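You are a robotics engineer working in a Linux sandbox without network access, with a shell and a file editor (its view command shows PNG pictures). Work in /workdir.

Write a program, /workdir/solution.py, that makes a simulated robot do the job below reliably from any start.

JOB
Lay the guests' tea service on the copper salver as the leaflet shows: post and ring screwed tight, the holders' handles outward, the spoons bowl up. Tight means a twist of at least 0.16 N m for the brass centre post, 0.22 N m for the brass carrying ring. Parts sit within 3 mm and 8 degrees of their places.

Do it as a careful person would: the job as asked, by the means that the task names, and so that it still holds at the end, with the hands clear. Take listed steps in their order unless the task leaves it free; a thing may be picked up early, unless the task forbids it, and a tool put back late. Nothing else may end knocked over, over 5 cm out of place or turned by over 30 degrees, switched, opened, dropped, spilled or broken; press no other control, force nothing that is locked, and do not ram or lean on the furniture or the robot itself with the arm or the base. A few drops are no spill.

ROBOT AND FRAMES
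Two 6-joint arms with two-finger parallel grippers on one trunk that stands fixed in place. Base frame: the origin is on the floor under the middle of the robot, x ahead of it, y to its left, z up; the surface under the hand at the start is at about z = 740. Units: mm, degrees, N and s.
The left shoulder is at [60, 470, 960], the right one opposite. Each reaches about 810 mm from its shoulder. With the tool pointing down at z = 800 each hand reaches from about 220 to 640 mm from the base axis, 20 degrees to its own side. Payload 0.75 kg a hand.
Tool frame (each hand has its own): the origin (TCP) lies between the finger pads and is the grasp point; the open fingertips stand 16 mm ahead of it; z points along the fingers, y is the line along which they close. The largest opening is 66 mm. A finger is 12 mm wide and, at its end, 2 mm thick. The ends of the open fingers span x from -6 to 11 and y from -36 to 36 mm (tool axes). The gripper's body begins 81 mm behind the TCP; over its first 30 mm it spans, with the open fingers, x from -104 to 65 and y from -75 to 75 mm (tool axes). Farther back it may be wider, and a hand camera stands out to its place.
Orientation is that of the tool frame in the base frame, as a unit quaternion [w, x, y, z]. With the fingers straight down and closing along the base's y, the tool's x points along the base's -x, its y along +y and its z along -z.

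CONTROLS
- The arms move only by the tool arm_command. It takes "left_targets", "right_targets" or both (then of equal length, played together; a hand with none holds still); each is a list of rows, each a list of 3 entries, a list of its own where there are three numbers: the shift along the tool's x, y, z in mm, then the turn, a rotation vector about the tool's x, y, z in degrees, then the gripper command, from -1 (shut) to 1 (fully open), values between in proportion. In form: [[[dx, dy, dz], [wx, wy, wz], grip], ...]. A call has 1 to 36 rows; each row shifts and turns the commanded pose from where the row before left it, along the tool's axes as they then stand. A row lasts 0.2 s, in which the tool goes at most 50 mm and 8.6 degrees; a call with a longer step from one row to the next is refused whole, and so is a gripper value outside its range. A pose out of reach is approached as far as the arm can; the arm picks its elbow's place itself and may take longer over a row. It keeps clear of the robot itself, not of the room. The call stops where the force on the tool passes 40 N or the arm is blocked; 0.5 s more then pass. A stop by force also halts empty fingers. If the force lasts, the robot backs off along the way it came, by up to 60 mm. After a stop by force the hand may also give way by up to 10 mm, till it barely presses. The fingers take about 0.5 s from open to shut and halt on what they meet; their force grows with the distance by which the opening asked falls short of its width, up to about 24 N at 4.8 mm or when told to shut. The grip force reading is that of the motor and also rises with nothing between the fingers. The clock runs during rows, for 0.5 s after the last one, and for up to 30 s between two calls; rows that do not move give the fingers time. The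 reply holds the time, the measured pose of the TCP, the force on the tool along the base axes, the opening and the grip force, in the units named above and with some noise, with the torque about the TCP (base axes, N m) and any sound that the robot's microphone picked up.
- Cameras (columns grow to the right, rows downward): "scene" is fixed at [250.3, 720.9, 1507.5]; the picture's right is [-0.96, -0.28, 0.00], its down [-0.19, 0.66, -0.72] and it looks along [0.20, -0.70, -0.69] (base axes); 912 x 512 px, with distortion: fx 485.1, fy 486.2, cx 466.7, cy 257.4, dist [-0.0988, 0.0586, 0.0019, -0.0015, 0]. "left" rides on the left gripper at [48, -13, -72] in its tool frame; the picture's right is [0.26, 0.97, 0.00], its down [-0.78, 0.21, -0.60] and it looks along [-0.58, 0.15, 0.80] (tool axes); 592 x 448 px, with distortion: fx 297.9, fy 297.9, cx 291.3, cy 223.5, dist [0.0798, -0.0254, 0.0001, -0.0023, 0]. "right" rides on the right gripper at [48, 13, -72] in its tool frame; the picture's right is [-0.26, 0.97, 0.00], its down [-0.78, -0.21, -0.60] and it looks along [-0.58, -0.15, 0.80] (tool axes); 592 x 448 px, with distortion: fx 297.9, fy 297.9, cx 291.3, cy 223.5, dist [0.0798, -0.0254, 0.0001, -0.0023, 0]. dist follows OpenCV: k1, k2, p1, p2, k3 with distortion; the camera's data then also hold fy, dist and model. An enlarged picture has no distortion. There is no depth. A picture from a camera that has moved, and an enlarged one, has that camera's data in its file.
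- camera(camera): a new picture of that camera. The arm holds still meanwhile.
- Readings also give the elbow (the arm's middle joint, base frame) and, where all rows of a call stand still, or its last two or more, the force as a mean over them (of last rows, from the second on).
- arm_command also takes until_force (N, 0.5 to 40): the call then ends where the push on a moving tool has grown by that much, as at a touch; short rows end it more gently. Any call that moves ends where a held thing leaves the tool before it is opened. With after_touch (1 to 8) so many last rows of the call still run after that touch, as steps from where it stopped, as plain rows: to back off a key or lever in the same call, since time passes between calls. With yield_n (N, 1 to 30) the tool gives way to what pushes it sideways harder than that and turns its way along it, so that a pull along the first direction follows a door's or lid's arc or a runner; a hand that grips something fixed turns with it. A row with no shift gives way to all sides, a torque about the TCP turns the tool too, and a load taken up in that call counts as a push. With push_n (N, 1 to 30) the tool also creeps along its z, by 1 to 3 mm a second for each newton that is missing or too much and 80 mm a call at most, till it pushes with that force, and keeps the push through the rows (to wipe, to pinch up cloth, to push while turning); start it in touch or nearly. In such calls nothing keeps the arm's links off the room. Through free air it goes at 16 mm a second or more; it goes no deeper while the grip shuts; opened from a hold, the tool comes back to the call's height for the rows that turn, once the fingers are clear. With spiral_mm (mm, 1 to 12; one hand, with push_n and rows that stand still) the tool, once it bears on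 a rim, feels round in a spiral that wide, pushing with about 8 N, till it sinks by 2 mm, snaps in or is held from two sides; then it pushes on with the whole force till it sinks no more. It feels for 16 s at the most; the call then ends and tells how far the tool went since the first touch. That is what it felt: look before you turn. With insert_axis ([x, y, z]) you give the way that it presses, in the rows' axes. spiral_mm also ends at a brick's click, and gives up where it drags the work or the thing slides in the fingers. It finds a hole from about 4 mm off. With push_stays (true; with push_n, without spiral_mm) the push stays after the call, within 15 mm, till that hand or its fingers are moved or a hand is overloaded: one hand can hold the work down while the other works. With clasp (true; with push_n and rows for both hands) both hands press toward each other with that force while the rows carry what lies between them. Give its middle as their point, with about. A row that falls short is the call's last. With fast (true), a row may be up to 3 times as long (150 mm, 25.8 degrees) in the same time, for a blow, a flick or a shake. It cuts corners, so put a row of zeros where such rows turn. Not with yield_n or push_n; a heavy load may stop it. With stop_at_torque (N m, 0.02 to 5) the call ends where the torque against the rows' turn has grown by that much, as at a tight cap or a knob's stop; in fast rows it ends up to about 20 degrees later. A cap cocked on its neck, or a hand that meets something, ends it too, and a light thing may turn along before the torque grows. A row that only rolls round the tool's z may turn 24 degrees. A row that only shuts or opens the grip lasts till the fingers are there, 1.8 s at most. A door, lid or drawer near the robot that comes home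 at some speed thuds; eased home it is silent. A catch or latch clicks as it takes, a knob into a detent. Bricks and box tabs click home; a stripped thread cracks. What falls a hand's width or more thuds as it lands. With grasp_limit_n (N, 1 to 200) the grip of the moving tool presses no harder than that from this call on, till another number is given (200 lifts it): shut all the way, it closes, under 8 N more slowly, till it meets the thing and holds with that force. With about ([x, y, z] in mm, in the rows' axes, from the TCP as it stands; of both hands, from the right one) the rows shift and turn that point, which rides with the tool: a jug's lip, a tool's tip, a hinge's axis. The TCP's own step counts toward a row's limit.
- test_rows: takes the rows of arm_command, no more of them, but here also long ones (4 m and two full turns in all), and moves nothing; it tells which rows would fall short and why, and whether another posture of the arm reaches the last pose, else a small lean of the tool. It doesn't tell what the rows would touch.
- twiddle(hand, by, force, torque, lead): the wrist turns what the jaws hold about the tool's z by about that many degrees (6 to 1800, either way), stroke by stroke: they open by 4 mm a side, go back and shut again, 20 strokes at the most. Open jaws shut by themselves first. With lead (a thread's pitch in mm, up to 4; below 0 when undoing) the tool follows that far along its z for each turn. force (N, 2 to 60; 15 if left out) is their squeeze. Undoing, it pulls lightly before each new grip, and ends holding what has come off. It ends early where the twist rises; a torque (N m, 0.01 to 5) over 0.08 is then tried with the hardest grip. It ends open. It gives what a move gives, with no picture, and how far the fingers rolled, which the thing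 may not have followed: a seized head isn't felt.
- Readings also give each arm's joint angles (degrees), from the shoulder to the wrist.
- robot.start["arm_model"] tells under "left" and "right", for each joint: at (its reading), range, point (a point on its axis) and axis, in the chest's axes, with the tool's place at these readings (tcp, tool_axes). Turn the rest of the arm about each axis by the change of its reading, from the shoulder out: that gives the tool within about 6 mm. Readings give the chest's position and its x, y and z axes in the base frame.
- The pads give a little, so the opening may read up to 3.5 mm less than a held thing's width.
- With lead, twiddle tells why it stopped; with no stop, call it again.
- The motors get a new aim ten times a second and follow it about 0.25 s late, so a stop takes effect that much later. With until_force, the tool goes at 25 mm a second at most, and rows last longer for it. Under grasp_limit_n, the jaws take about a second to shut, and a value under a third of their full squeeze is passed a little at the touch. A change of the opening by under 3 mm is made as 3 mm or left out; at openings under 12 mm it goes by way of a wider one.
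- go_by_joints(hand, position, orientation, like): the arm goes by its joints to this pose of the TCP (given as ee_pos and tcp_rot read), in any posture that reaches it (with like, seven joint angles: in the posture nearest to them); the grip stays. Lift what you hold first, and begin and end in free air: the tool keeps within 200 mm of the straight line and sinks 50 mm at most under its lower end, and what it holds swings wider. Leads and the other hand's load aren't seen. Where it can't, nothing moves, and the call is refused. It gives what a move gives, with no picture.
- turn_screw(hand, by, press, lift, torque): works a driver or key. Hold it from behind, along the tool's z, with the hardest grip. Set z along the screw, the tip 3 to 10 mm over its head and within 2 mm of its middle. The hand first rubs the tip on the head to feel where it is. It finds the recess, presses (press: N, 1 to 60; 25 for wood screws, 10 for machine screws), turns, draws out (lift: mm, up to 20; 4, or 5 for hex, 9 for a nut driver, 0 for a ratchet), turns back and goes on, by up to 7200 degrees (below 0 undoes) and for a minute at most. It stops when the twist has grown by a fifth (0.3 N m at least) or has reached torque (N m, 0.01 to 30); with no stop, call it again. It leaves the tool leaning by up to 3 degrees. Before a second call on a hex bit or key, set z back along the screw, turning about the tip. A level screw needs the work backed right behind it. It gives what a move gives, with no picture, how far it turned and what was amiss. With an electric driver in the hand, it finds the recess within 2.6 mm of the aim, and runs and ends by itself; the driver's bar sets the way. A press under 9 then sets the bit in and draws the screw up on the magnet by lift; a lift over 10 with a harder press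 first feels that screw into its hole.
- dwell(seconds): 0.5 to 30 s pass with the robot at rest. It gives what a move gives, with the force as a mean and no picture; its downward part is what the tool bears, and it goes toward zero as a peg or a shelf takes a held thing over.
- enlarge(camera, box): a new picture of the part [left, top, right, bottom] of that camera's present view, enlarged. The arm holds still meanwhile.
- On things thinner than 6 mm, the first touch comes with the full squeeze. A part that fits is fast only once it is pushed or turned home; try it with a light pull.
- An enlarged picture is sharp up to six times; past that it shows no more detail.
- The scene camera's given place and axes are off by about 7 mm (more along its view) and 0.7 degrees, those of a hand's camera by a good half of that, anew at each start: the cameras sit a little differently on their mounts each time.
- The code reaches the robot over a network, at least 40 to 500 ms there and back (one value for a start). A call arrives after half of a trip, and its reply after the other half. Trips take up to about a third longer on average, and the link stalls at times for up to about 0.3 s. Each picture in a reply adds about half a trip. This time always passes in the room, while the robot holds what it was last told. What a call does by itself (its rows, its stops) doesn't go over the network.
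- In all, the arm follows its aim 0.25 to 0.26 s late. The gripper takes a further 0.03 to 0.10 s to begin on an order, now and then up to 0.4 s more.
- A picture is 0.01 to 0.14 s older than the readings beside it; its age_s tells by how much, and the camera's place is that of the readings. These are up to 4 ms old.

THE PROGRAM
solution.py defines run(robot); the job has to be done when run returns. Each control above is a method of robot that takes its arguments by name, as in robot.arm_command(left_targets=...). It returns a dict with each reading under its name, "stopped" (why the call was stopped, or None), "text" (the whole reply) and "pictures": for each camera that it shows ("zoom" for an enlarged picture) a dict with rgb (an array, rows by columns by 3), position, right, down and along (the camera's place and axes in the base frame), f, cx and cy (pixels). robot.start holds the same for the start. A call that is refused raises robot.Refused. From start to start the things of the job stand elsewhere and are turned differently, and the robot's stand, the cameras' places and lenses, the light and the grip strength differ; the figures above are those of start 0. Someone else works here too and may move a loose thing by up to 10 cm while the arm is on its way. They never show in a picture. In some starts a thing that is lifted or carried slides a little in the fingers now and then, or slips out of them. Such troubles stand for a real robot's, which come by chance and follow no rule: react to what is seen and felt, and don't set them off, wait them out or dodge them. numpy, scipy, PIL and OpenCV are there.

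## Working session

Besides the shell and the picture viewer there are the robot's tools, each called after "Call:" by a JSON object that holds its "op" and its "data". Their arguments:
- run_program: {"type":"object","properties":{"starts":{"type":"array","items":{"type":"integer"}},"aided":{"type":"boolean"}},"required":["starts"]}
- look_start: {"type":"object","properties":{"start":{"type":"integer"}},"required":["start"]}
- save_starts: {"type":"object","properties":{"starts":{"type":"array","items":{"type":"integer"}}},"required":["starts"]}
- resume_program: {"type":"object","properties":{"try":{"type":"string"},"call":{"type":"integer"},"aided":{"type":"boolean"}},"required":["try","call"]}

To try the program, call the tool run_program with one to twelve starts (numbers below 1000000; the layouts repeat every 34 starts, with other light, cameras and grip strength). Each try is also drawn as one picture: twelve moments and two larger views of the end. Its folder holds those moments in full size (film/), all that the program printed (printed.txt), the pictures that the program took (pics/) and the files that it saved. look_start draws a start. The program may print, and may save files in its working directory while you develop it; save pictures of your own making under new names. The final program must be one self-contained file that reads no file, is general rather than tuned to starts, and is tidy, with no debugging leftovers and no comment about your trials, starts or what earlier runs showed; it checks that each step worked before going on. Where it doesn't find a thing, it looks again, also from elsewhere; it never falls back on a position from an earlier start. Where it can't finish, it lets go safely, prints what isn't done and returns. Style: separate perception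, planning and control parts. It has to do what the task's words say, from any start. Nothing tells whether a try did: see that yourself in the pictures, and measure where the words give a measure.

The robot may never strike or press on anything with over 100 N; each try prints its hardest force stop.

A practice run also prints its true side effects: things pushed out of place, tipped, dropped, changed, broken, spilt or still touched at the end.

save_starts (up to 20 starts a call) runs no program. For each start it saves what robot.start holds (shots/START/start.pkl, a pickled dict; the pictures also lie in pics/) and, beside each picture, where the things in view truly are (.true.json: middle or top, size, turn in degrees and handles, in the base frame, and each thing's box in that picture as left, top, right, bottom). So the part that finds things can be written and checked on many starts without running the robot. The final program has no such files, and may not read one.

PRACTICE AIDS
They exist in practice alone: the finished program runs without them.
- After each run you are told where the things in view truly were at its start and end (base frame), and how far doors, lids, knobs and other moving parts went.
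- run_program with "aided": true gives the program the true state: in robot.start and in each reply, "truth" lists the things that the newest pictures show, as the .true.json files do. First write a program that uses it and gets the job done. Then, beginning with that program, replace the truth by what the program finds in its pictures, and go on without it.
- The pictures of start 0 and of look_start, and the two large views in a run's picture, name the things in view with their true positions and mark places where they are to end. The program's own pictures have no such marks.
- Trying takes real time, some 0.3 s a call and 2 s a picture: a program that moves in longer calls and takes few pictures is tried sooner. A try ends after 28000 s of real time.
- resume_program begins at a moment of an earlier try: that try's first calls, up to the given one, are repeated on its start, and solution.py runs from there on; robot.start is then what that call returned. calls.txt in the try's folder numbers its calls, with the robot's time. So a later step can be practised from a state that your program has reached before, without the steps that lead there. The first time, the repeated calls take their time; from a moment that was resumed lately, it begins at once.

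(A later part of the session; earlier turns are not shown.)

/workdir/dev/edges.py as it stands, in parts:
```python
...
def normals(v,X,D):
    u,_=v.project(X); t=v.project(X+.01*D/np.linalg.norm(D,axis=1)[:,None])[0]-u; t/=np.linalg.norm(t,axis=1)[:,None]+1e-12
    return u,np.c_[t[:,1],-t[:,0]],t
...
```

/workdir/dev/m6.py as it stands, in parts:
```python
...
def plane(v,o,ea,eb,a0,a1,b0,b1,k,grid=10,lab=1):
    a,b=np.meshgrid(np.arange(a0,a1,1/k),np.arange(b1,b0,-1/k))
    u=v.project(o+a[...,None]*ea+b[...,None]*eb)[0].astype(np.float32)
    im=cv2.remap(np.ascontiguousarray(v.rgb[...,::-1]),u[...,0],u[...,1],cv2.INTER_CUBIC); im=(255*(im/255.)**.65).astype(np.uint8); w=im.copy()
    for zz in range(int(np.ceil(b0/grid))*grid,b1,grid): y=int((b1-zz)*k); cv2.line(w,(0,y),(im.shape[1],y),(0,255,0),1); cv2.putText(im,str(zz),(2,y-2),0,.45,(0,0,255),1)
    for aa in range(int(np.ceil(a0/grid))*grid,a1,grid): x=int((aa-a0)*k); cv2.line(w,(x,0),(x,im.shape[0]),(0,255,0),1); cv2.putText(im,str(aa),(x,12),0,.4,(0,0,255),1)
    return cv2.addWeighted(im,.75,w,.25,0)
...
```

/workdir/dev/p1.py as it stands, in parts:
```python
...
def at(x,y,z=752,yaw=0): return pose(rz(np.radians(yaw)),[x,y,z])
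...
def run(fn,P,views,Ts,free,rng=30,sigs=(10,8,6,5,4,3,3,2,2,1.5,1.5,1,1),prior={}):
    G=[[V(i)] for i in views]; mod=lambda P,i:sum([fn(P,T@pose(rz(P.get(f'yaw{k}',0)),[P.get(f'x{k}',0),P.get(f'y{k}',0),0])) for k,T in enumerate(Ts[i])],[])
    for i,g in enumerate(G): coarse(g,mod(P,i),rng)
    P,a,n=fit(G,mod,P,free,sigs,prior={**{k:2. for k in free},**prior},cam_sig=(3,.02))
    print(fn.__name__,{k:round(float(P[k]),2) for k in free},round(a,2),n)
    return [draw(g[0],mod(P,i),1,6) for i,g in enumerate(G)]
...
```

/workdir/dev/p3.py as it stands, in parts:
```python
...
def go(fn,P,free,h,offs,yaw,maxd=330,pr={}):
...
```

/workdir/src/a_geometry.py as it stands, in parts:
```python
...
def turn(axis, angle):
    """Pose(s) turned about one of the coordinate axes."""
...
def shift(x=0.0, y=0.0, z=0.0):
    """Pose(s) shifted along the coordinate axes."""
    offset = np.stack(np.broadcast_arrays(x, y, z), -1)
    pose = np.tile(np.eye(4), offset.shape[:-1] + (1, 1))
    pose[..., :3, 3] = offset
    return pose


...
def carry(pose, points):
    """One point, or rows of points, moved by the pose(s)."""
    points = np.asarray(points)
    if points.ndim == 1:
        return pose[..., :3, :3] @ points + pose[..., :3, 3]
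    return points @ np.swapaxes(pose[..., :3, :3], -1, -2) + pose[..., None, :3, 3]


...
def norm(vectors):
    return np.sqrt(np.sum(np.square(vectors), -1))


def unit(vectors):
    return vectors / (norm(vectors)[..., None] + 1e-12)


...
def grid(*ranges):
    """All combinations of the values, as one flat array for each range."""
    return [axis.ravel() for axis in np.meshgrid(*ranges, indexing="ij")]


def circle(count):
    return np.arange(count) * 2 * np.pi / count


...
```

View /workdir/v/m.png

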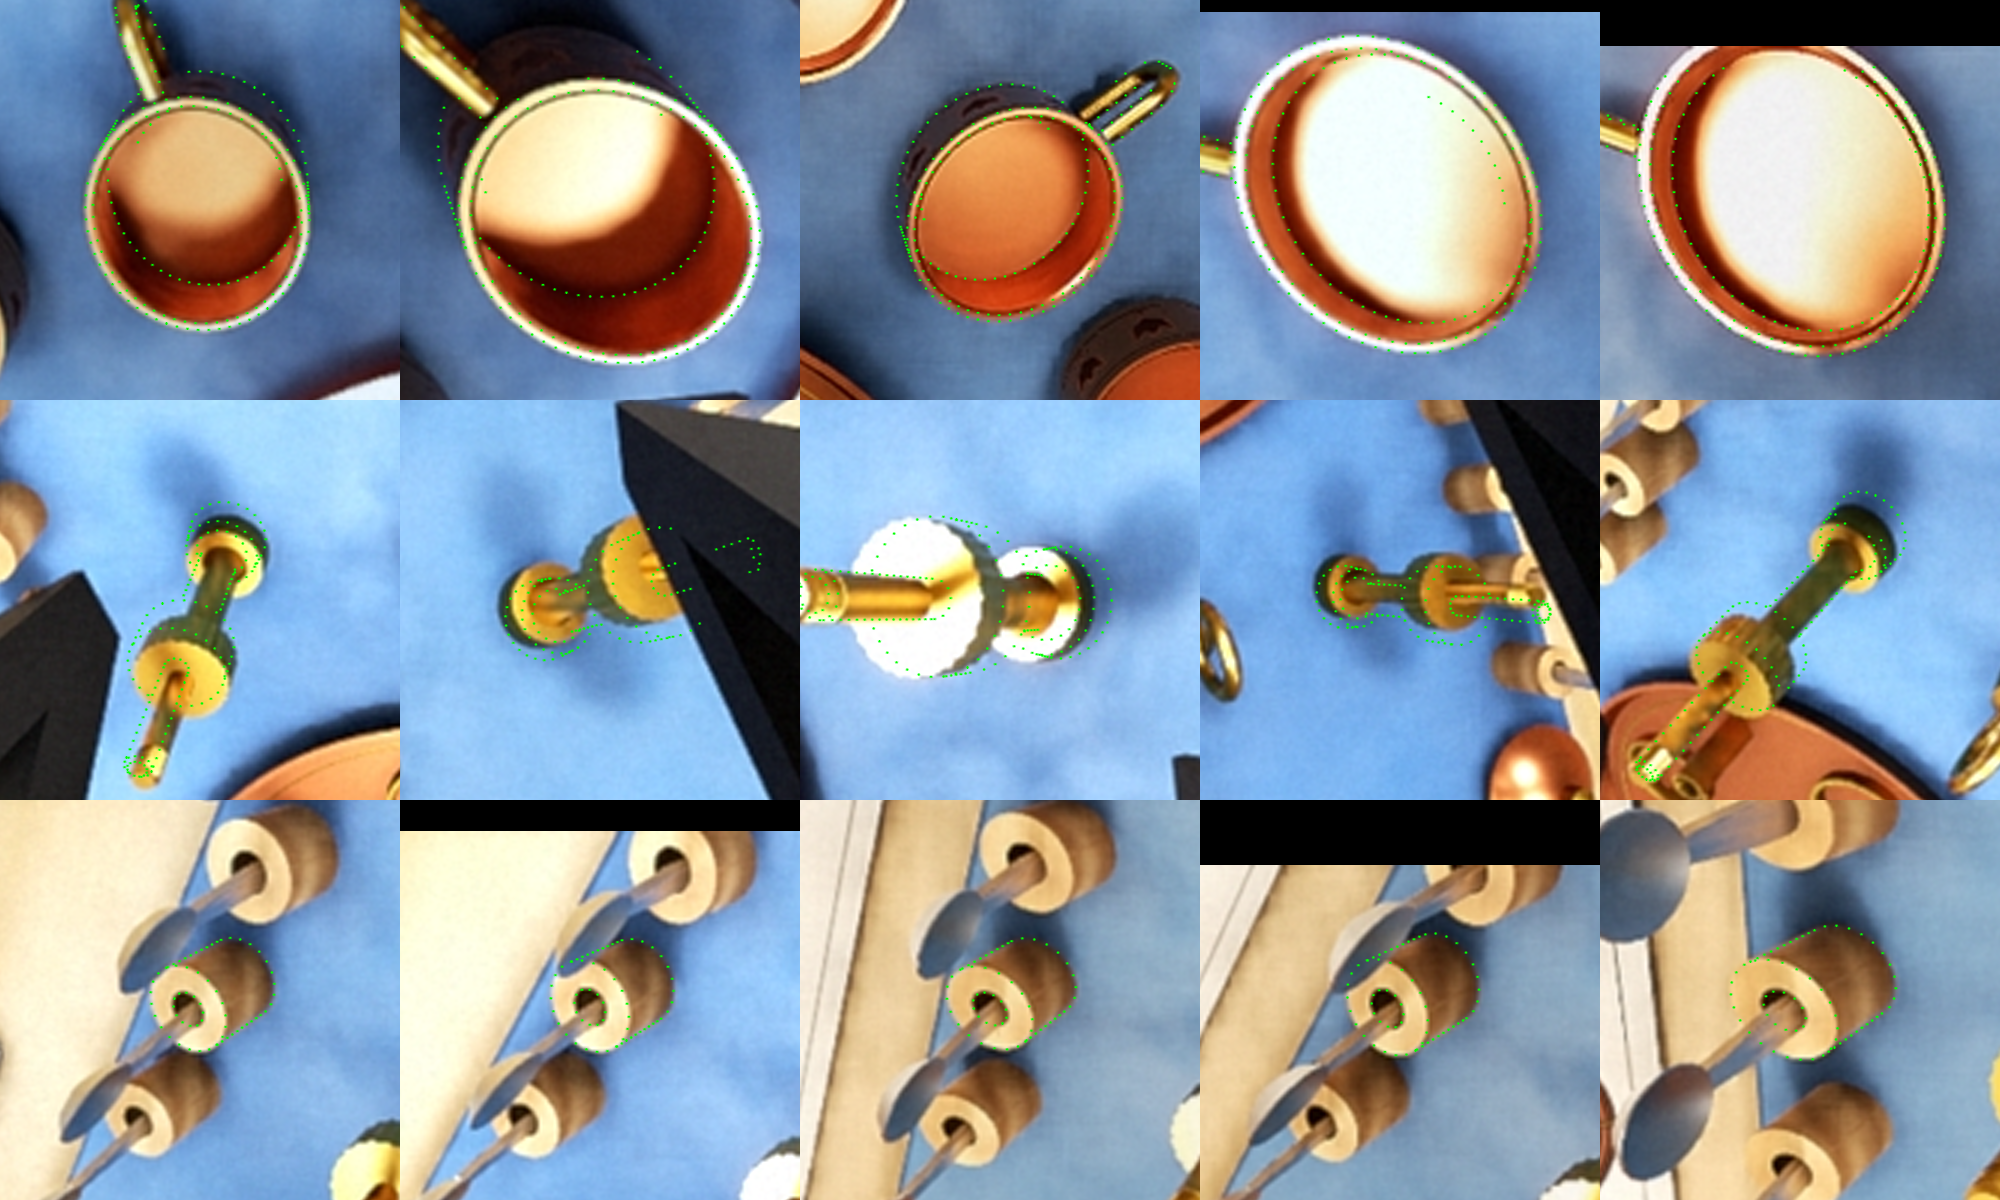

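```bash
cd /workdir/dev; python3 - <<'E'
src=open('p3.py').read().split("P=dict(R=28")[0]; exec(src)
P=dict(r0=13.8,r1=12.9,z1=12,r2=8,rs=6,z2=19,z3=66,rc=14,z4=82,rp=4,z5=124,x=0,y=0)
for k in range(1): go(post,P,list(P),'right',[(75,-205)],0,420,dict(x=5,y=5))
P=dict(R=28,H=42,zb=10,r1=26.2,r2=25.2,ch=1.5,fl=12,hr=2.5,hx=49.4,hx1=45,h0=17.5,h1=17.5,h2=22,h3=35,h4=40,h5=40,x=0,y=0)
go(holder,P,list(P),'left',[(-33,195),(53,195),(139,195)],90,400)
from p1 import run
ims=run(holder,P,[24,26],[[at(266,315,yaw=90)],[at(524,315,yaw=90)]],[k for k in P if k not in('R','H','x','y')],sigs=(6,5,4,3,2,2,1.5,1))
E
```

```text
post 24 {'r0': 13.01, 'r1': 11.89, 'z1': 11.71, 'r2': 8.47, 'rs': 5.96, 'z2': 18.67, 'z3': 64.22, 'rc': 13.95, 'z4': 82.54, 'rp': 3.9, 'z5': 124.04, 'x': -0.06, 'y': 0.44} 0.31 2143
holder 24 {'R': 28.05, 'H': 41.72, 'zb': 10.01, 'r1': 25.45, 'r2': 26.68, 'ch': 2.16, 'fl': 12.52, 'hr': 2.15, 'hx': 47.66, 'hx1': 43.97, 'h0': 16.85, 'h1': 17.87, 'h2': 22.21, 'h3': 34.52, 'h4': 40.32, 'h5': 39.81, 'x': 0.04, 'y': -0.27} 0.59 1727
holder {'zb': 9.3, 'r1': 26.52, 'r2': 25.49, 'ch': 1.24, 'fl': 13.34, 'hr': 2.35, 'hx': 48.3, 'hx1': 44.8, 'h0': 16.23, 'h1': 19.23, 'h2': 21.38, 'h3': 34.84, 'h4': 40.11, 'h5': 39.34} 0.65 709
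```

```bash
cd /workdir/src; cat > b_models.py <<'E'


# ======================================================================================================================
# Models of the things and of the gripper
# ======================================================================================================================

TABLE_Z, MAT_Z = 740.0, 752.0
MAT_EXTENT = np.array([[-149.0, -359.0], [168.4, 357.4]])      # in the mat's frame, whose origin is under the salver
SALVER_RADIUS, SALVER_FLOOR = 126.0, 4.0
EDGE_SPACING = 1.5


class Piece:
    """A turned piece: its profile (radius, height) runs from below, round the outside, to the top."""

    def __init__(self, profile, place=np.eye(4), solid=True, clarity=1.0, crease=25 * DEG):
        self.profile, self.place = np.array(profile, float), place
        self.solid, self.clarity, self.crease = solid, clarity, crease
        self.steps = np.diff(self.profile, axis=0)
        self.normals = unit(np.column_stack([self.steps[:, 1], -self.steps[:, 0]]))

    def rims(self):
        """Samples of its circular edges: point, tangent, the normals of both faces, whether sharp, clarity."""
        linear, rows = self.place[:3, :3], []
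        for (radius, height), below, above in zip(self.profile[1:-1], self.normals[:-1], self.normals[1:]):
            angle = circle(max(10, int(2 * np.pi * radius * norm(linear[:, 0]) / EDGE_SPACING)))
            out = np.column_stack([np.cos(angle), np.sin(angle), 0 * angle])
            faces = [(out * across + UP * along) @ np.linalg.inv(linear) for across, along in (below, above)]
            sharp = np.full(len(angle), below @ above < np.cos(self.crease))
            rows.append(np.column_stack([carry(self.place, out * radius + UP * height), np.cross(UP, out) @ linear.T,
                                         *faces, sharp, np.full(len(angle), self.clarity)]))
        return rows

    def flanks(self):
        """Samples along its sides, whose outline depends on the view: radius, height, direction, side, clarity."""
        rows = []
        for start, step in zip(self.profile, self.steps):
            count = int(round(norm(step) / EDGE_SPACING)) if abs(step[1]) > 0.01 else 0
            rows += [(*(start + step * (i + 0.5) / count), *step, side, self.clarity)
                     for i in range(count) for side in (-1, 1)]
        return np.array(rows).reshape(-1, 6)

    def skin(self, spacing):
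        points = []
        for start, step in zip(self.profile, self.steps):
            for radius, height in np.linspace(start, start + step, int(norm(step) / spacing) + 1, endpoint=False):
                angle = circle(int(2 * np.pi * radius / spacing) + 2)
                points.append(np.column_stack([radius * np.cos(angle), radius * np.sin(angle), height + 0 * angle]))
        return carry(self.place, np.vstack(points + [[[0, 0, self.profile[-1, 1]]]]))


def rod(start, end, radius):
    """A round bar in the x-z plane."""
    dx, dz = np.subtract(end, start)
    return Piece([(radius, 0), (radius, np.hypot(dx, dz))], shift(start[0], 0, start[1]) @ turn(Y, np.arctan2(dx, dz)))


def line(start, end, faces=(UP, UP), sharp=True, spacing=EDGE_SPACING):
    """Samples of a straight edge, in the form of Piece.rims."""
    start, end = np.array(start, float), np.array(end, float)
    points = np.linspace(start, end, max(2, int(norm(end - start) / spacing)))
    return np.column_stack([points, np.tile([*unit(end - start), *faces[0], *faces[1], sharp, 1], (len(points), 1))])


class Shape:
    """The edges that a rigid thing shows to a camera, and what it hides from it."""

    def __init__(self, pieces=(), lines=()):
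        self.pieces = list(pieces)
        self.rims = np.vstack([rows for piece in self.pieces for rows in piece.rims()] + list(lines))
        self.places = np.array([piece.place for piece in self.pieces]).reshape(-1, 4, 4)
        self.backs = np.linalg.inv(self.places)
        flanks = [np.insert(piece.flanks(), 0, i, 1) for i, piece in enumerate(self.pieces)]
        self.flanks = np.vstack(flanks + [np.zeros((0, 7))])
        self.cones = np.array([(i, *(start - 0.15 * normal), *step) for i, piece in enumerate(self.pieces) if piece.solid
                               for start, step, normal in zip(piece.profile, piece.steps, piece.normals)]).reshape(-1, 5)
        self.centre = (self.rims[:, :3].min(0) + self.rims[:, :3].max(0)) / 2
        self.radius = norm(self.rims[:, :3] - self.centre).max() + 1

    def edges(self, eye, spacing):
        """The edge samples that are seen from the eye, about `spacing` apart: points, tangents, clarity."""
        rims, flanks = (rows[(np.arange(len(rows)) * 0.618034) % 1 < EDGE_SPACING / spacing]
                        for rows in (self.rims, self.flanks))
        first, second = (np.sum(rims[:, i:i + 3] * (eye - rims[:, :3]), 1) > 0 for i in (6, 9))
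        rims = rims[(first != second) | (first & (rims[:, 12] > 0))]
        index = flanks[:, 0].astype(int)
        radius, height, widening, rise, side, clarity = flanks[:, 1:].T
        local = carry(self.backs, eye)[index]
        cosine = (radius + widening / rise * (local[:, 2] - height)) / (norm(local[:, :2]) + 1e-9)
        angle = np.arctan2(local[:, 1], local[:, 0]) + side * np.arccos(np.clip(cosine, -1, 1))
        points, tangents = (np.einsum("nij,nj->ni", self.places[index, :3, :3],
                                      np.column_stack([r * np.cos(angle), r * np.sin(angle), z]))
                            for r, z in ((radius, height), (widening, rise)))
        outline = np.column_stack([points + self.places[index, :3, 3], tangents, clarity])[np.abs(cosine) < 1]
        samples = np.vstack([rims[:, [0, 1, 2, 3, 4, 5, 13]], outline])
        return samples[~self.hides(samples[:, :3], eye)]

    def hides(self, points, eye):
        """Whether the thing stands between the eye and each of the points."""
        rays = points - eye
        nearest = np.clip(rays @ (self.centre - eye) / np.sum(rays ** 2, 1), 0, 1)
        hidden = norm(eye + nearest[:, None] * rays - self.centre) < self.radius
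        if not hidden.any():
            return hidden
        index = self.cones[:, 0].astype(int)
        radius, height, widening, rise = self.cones[:, 1:].T
        rise = np.where(np.abs(rise) < 1e-3, 1e-3, rise)
        ex, ey, ez = carry(self.backs, eye)[index].T
        dx, dy, dz = (rays[hidden] @ self.backs[index, axis, :3].T for axis in (X, Y, Z))
        at_eye, growth = radius + widening / rise * (ez - height), widening / rise * dz
        a, b = dx * dx + dy * dy - growth ** 2 + 1e-12, dx * ex + dy * ey - at_eye * growth
        square = b * b - a * (ex * ex + ey * ey - at_eye ** 2)
        root, end, hit = np.sqrt(np.maximum(square, 0)), 1 - 0.8 / norm(rays[hidden])[:, None], False
        for along in ((-b - root) / a, (-b + root) / a):
            level = (ez + along * dz - height) / rise
            hit = hit | ((square > 0) & (level >= 0) & (level <= 1) & (along > 0) & (along < end)).any(1)
        hidden[hidden] = hit
        return hidden


class Field:
    """The distance to a body, kept on a grid."""

    def __init__(self, low, high, step, filled):
        self.low, self.step = np.array(low, np.float32), step
        axes = [np.arange(a, b + step, step) for a, b in zip(low, high)]
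        self.size = np.array([len(axis) for axis in axes])
        cells = filled(np.column_stack(grid(*axes)).astype(np.float32)).reshape(self.size)
        self.values = (ndimage.distance_transform_edt(~cells) * step).astype(np.float32).ravel()

    def cells(self, points):
        index = np.clip(((points - self.low) / self.step + 0.5).astype(np.int32), 0, (self.size - 1).astype(np.int32))
        return (index[..., 0] * self.size[1] + index[..., 1]) * self.size[2] + index[..., 2]

    def __call__(self, points):
        return self.values[self.cells(points)]


class Blocks:
    """A body made of convex blocks, each given by its corners."""

    def __init__(self, blocks):
        self.corners = np.vstack(blocks).astype(float)
        self.faces = [np.unique(ConvexHull(block).equations.round(4), axis=0).astype(np.float32) for block in blocks]

    def contains(self, points, margin=0.0):
        return np.any([(points @ faces[:, :3].T + faces[:, 3]).max(1) < margin for faces in self.faces], 0)

    def hides(self, points, eye, margin):
        hidden = np.zeros(len(points), bool)
        for faces in self.faces:
            rate = (points - eye) @ faces[:, :3].T
            crossing = (margin - faces[:, :3] @ eye - faces[:, 3]) / np.where(rate == 0, 1e-9, rate)
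            enters, leaves = np.where(rate < 0, crossing, 0).max(1), np.where(rate >= 0, crossing, 1).min(1)
            hidden |= np.maximum(enters, 0) < np.minimum(leaves, 1)
        return hidden

    def field(self, step, border):
        return Field(self.corners.min(0) - border, self.corners.max(0) + border, step,
                     lambda points: self.contains(points, 0.4 * step))


def box(xs, ys, zs):
    return np.column_stack(grid(xs, ys, zs))


# The finger on the +y side, with y counted from half the opening. Sections: z, then the ranges of x and y.
FINGER_SECTIONS = [box(xs, ys, [z]) for z, xs, ys in (
    (16, (-1.6, 8.5), (0.3, 2.3)), (-20, (-14.2, 16), (3.9, 17.3)), (-37, (-21, 20), (5.4, 24)),
    (-45, (-28, 28), (6, 26)), (-55, (-29, 29), (7, 26)), (-60, (-21, 21), (7, 26)), (-75, (-20, 20), (7, 26)))]
FINGER = Blocks([np.vstack(FINGER_SECTIONS[a:b]) for a, b in ((0, 3), (2, 6), (5, 7))])
FINGER_OUTLINE = [(16, 17.33, -20), (8.46, 2.28, 16), (8.46, 0.57, 16), (-1.54, 0.57, 16), (-20.9, 5.82, -40)]
GRIPPER_BODY = {hand: Blocks([
    box((-19, 19), (-76, 76), (-98, -73)), box((-30, 30), (-76, 76), (-102, -94)),
    box((18, 64), (-2 * side, -24 * side), (-96, -70)), box((-38, 15), (-22, 22), (-135, -86)),
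    box((-115, -38), (-26, 26), (-140, -96)),
    np.vstack([box((-42, 42), (-20, 20), (-225, -133)), box((-20, 20), (-42, 42), (-225, -133))])])
    for hand, side in SIDE.items()}


def on_finger(points, opening):
    """Points of the tool frame, in the frame of the finger on their side."""
    folded = points.copy()
    folded[..., 1] = np.abs(folded[..., 1]) - opening / 2
    return folded


def fingers_hide(points, eye, opening, margin):
    return np.any([FINGER.hides(points * flip - [0, opening / 2, 0], eye * flip - [0, opening / 2, 0], margin)
                   for flip in np.array([[1, 1, 1], [1, -1, 1]])], 0)


def fingers_shape(opening):
    outlines = [np.add(FINGER_OUTLINE, [0, opening / 2, 0]) * [1, side, 1] for side in (1, -1)]
    return Shape(lines=[line(a, b, (-UP, -UP)) for outline in outlines for a, b in zip(outline, outline[1:])])


class Site:
    """A place to pinch a thing: the point between the pads, the width, and the ways that the fingers may close.

    `headings` are the directions of the closing line about the thing's axis (None for any). `depth` tells how far the
    fingertips pass the point. `hold` is the cost of an insecure grip; `swivel` that of each radian the tool leans.
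    """

    def __init__(self, point, width, headings=None, depth=11.0, hold=0.0, swivel=0.5):
        self.point, self.width, self.depth, self.hold, self.swivel = np.array(point, float), width, depth, hold, swivel
        self.headings = circle(24) if headings is None else np.array(headings, float)


class Kind:
    """A kind of part. `rests` are its leans when it lies loose, and `period` the turn that maps it onto itself."""

    def __init__(self, name, count, pieces, sites, rests, period=0.0, lines=(), bulk=None):
        self.name, self.count, self.sites, self.rests, self.period = name, count, sites, rests, period
        self.shape = Shape(pieces, lines)
        self.skin = np.vstack([piece.skin(4.5) for piece in bulk or pieces])
        self.hull = self.skin[ConvexHull(self.skin).vertices]
        self.height = self.skin[:, 2].max()
        self.templates = {}


def make_mat():
    (x0, y0), (x1, y1) = MAT_EXTENT
    corners, lines = np.array([(x0, y0, 0), (x1, y0, 0), (x1, y1, 0), (x0, y1, 0), (x0, y0, 0)]), []
    for a, b in zip(corners, corners[1:]):
        out, down = unit(np.cross(b - a, UP)), (TABLE_Z - MAT_Z) * UP
        lines += [line(a, b, (UP, out), False), line(a + down, b + down, (-UP, out), False)]
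    return Shape([Piece([(0, 0), (11, 0), (11, 32), (4.6, 32), (4.6, 2)], place) for place in STANDS], lines)


def make_salver():
    pieces = [Piece([(0, 0), (120, 0), (126, 13.6), (123, 13.6), (118, 4), (0, 4)]),
              Piece([(17, 4), (16, 4), (14, 12), (4, 12), (4, 21), (3, 22), (0, 22)])]
    pieces += [Piece([(25, 0), (24, 0), (24, 7), (22, 7), (21, 0)], seat) for seat in SEATS]
    return Shape(pieces + [Piece([(8.5, 0), (7.5, 0), (7.5, 40), (6.2, 40), (5.2, 20)], tube) for tube in TUBES])


def make_holder():
    body = [(0, 0), (20, 0), (20, 10), (28, 10), (28, 42)]
    bends = [(28, 17), (44, 17.8), (48.3, 22), (48.3, 35), (44.3, 40), (28, 39.8)]
    handle = [rod(a, b, 2.4) for a, b in zip(bends, bends[1:])]
    walls = [Site([26.7 * np.cos(a), 26.7 * np.sin(a), 35], 2.6, [a, a + np.pi], 6, 1.5, 1.0) for a in circle(24)[2:-1]]
    return Kind("holder", 4, [Piece(body + [(26.3, 42), (25.4, 40.7), (25.4, 12.5), (0, 12.5)])] + handle,
                [Site((0, 0, 31), 56), Site((0, 0, 35), 56, depth=6, hold=0.4)] + walls, (0, 90, 180), 2 * np.pi,
                bulk=[Piece(body + [(25.4, 42)])] + handle)


def make_glass():
    body = [(0, 0), (17.5, 0), (22.4, 6), (24.4, 17), (20.5, 45.5), (21, 55.5), (24.8, 71.6), (28.5, 86)]
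    band = Piece([(27.0, 81.6), (27.4, 81.5), (28.5, 86), (28.1, 86.1), (27.0, 81.6), (27.4, 81.5)], crease=np.pi)
    return Kind("glass", 4, [Piece(body, solid=False, clarity=0.35, crease=np.pi), band],
                [Site((0, 0, 82), 57, depth=12, swivel=1.5), Site((0, 0, 50), 41.5, depth=9, hold=0.7, swivel=0.2)],
                (0, 86, 180), bulk=[Piece(body + [(27, 86)])])


def make_lid():
    profile = [(0, 0), (24, 0), (24, 5.9), (29, 5.9), (29, 7.4), (22, 14.2), (13, 18.6), (3.5, 21), (6.4, 24.9),
               (6.4, 32.9), (2.2, 37), (0, 37)]
    return Kind("lid", 4, [Piece(profile)], [Site((0, 0, 29), 12.8, depth=6),
                                             Site((0, 0, 6.6), 58, depth=4, hold=1.5)], (0, 131))


def make_post():
    profile = [(0, 0), (13.5, 0), (12.6, 12), (8, 12), (6, 18), (6, 66), (14, 66), (14, 82), (4, 82), (4, 123), (3, 124),
               (0, 124)]
    return Kind("post", 1, [Piece(profile)], [Site((0, 0, 74), 28)], (0, 90))


def make_ring():
    angle = np.arange(14) * np.pi / 6
    hoop = Piece(np.column_stack([16.8 + 3.3 * np.cos(angle), 3.3 * np.sin(angle)]), shift(z=33) @ turn(X, np.pi / 2),
                 crease=np.pi)
    sites = [Site((0, 0, 33), 40.2, (0, np.pi), depth, hold) for depth, hold in ((12, 0), (22, 0.2), (4, 0.6))]
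    return Kind("ring", 1, [Piece([(0, 0), (11, 0), (9, 12), (4.8, 16), (0, 16)]), hoop], sites, (0, 99), np.pi)


def make_dish():
    outside, tube = [(0, 0), (26, 0), (33.7, 6.6), (38, 22)], [(9, 2), (9, 34), (4.6, 34), (4.6, 1)]
    return Kind("dish", 1, [Piece(outside + [(36.9, 22), (32.7, 7.5), (25.2, 2)] + tube)],
                [Site((0, 0, 27), 18, depth=8)], (0, 158))


def make_spoon():
    angle = np.linspace(-np.pi / 2, np.pi / 2, 11)
    bowl = Piece(np.column_stack([9.5 * np.cos(angle), 90 + 15 * np.sin(angle)]), np.diag([1, 0.25, 1, 1]), crease=np.pi)
    stem = [(3.6, 0), (4, 28), (2.3, 76)]
    lines = [line((sx * r0, sy * 1.25, z0), (sx * r1, sy * 1.25, z1), ((sx, 0, 0), (0, sy, 0)), False)
             for (r0, z0), (r1, z1) in zip(stem, stem[1:]) for sx in (1, -1) for sy in (1, -1)]
    flat, edge = (np.pi / 2, -np.pi / 2), (0, np.pi)
    return Kind("spoon", 4, [bowl], [Site((0, 0, 90), 4.8, flat, 12), Site((0, 0, 90), 19, edge, 12, 1.0)], (0, 90), np.pi,
                lines, [bowl, Piece(stem, np.diag([1, 0.3, 1, 1]))])


STANDS = shift(144.6, -135.0 - 42.0 * np.arange(4))
SEATS = turn(Z, circle(4)) @ shift(80, 0, SALVER_FLOOR)
TUBES = turn(Z, circle(4) + np.pi / 4) @ shift(94, 0, SALVER_FLOOR) @ turn(Z, np.pi / 2)
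MAT, SALVER = make_mat(), make_salver()
POST, DISH, RING, HOLDER = make_post(), make_dish(), make_ring(), make_holder()
GLASS, LID, SPOON = make_glass(), make_lid(), make_spoon()
KINDS = (POST, DISH, RING, HOLDER, GLASS, LID, SPOON)
E
cat > ../build.py <<'E'
import sys,glob
parts=sorted(glob.glob('/workdir/src/[a-z]_*.py'))
code=''.join(open(p).read() for p in parts)
open('/workdir/dev/core.py','w').write(code)
if len(sys.argv)>1:
    if sys.argv[1]=='final': open('/workdir/solution.py','w').write(code)
    else: open('/workdir/solution.py','w').write(code+'\n\n'+open('/workdir/dev/harness.py').read()+'\n\n'+(open(sys.argv[1]).read() if sys.argv[1]!='dev' else ''))
E
cd ..; python3 build.py; cd dev; python3 - <<'E'
import time; t=time.time()
from core import *
print(time.time()-t)
for k in KINDS:
    t=time.time(); e=k.shape.edges(np.array([100.,50,200]),3); print(k.name,len(k.skin),len(k.hull),len(e),time.time()-t)
t=time.time(); e=SALVER.edges(np.array([100.,50,200]),5); print(len(e),time.time()-t)
t=time.time(); f=FINGER.field(1,22); print(time.time()-t,f.size); f=GRIPPER_BODY['left'].field(2.5,30); print(time.time()-t,f.size)
E
```

```text
0.6885249614715576
post 506 75 173 0.0006775856018066406
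dish 1124 392 343 0.0006628036499023438
ring 439 125 100 0.0003876686096191406
holder 665 110 275 0.00045800209045410156
glass 850 231 202 0.0003833770751953125
lid 583 141 114 0.0003275871276855469
spoon 244 88 82 0.0002796649932861328
941 0.003317117691040039
0.42430830001831055 [103  71 136]
0.768519401550293 [97 86 87]
```

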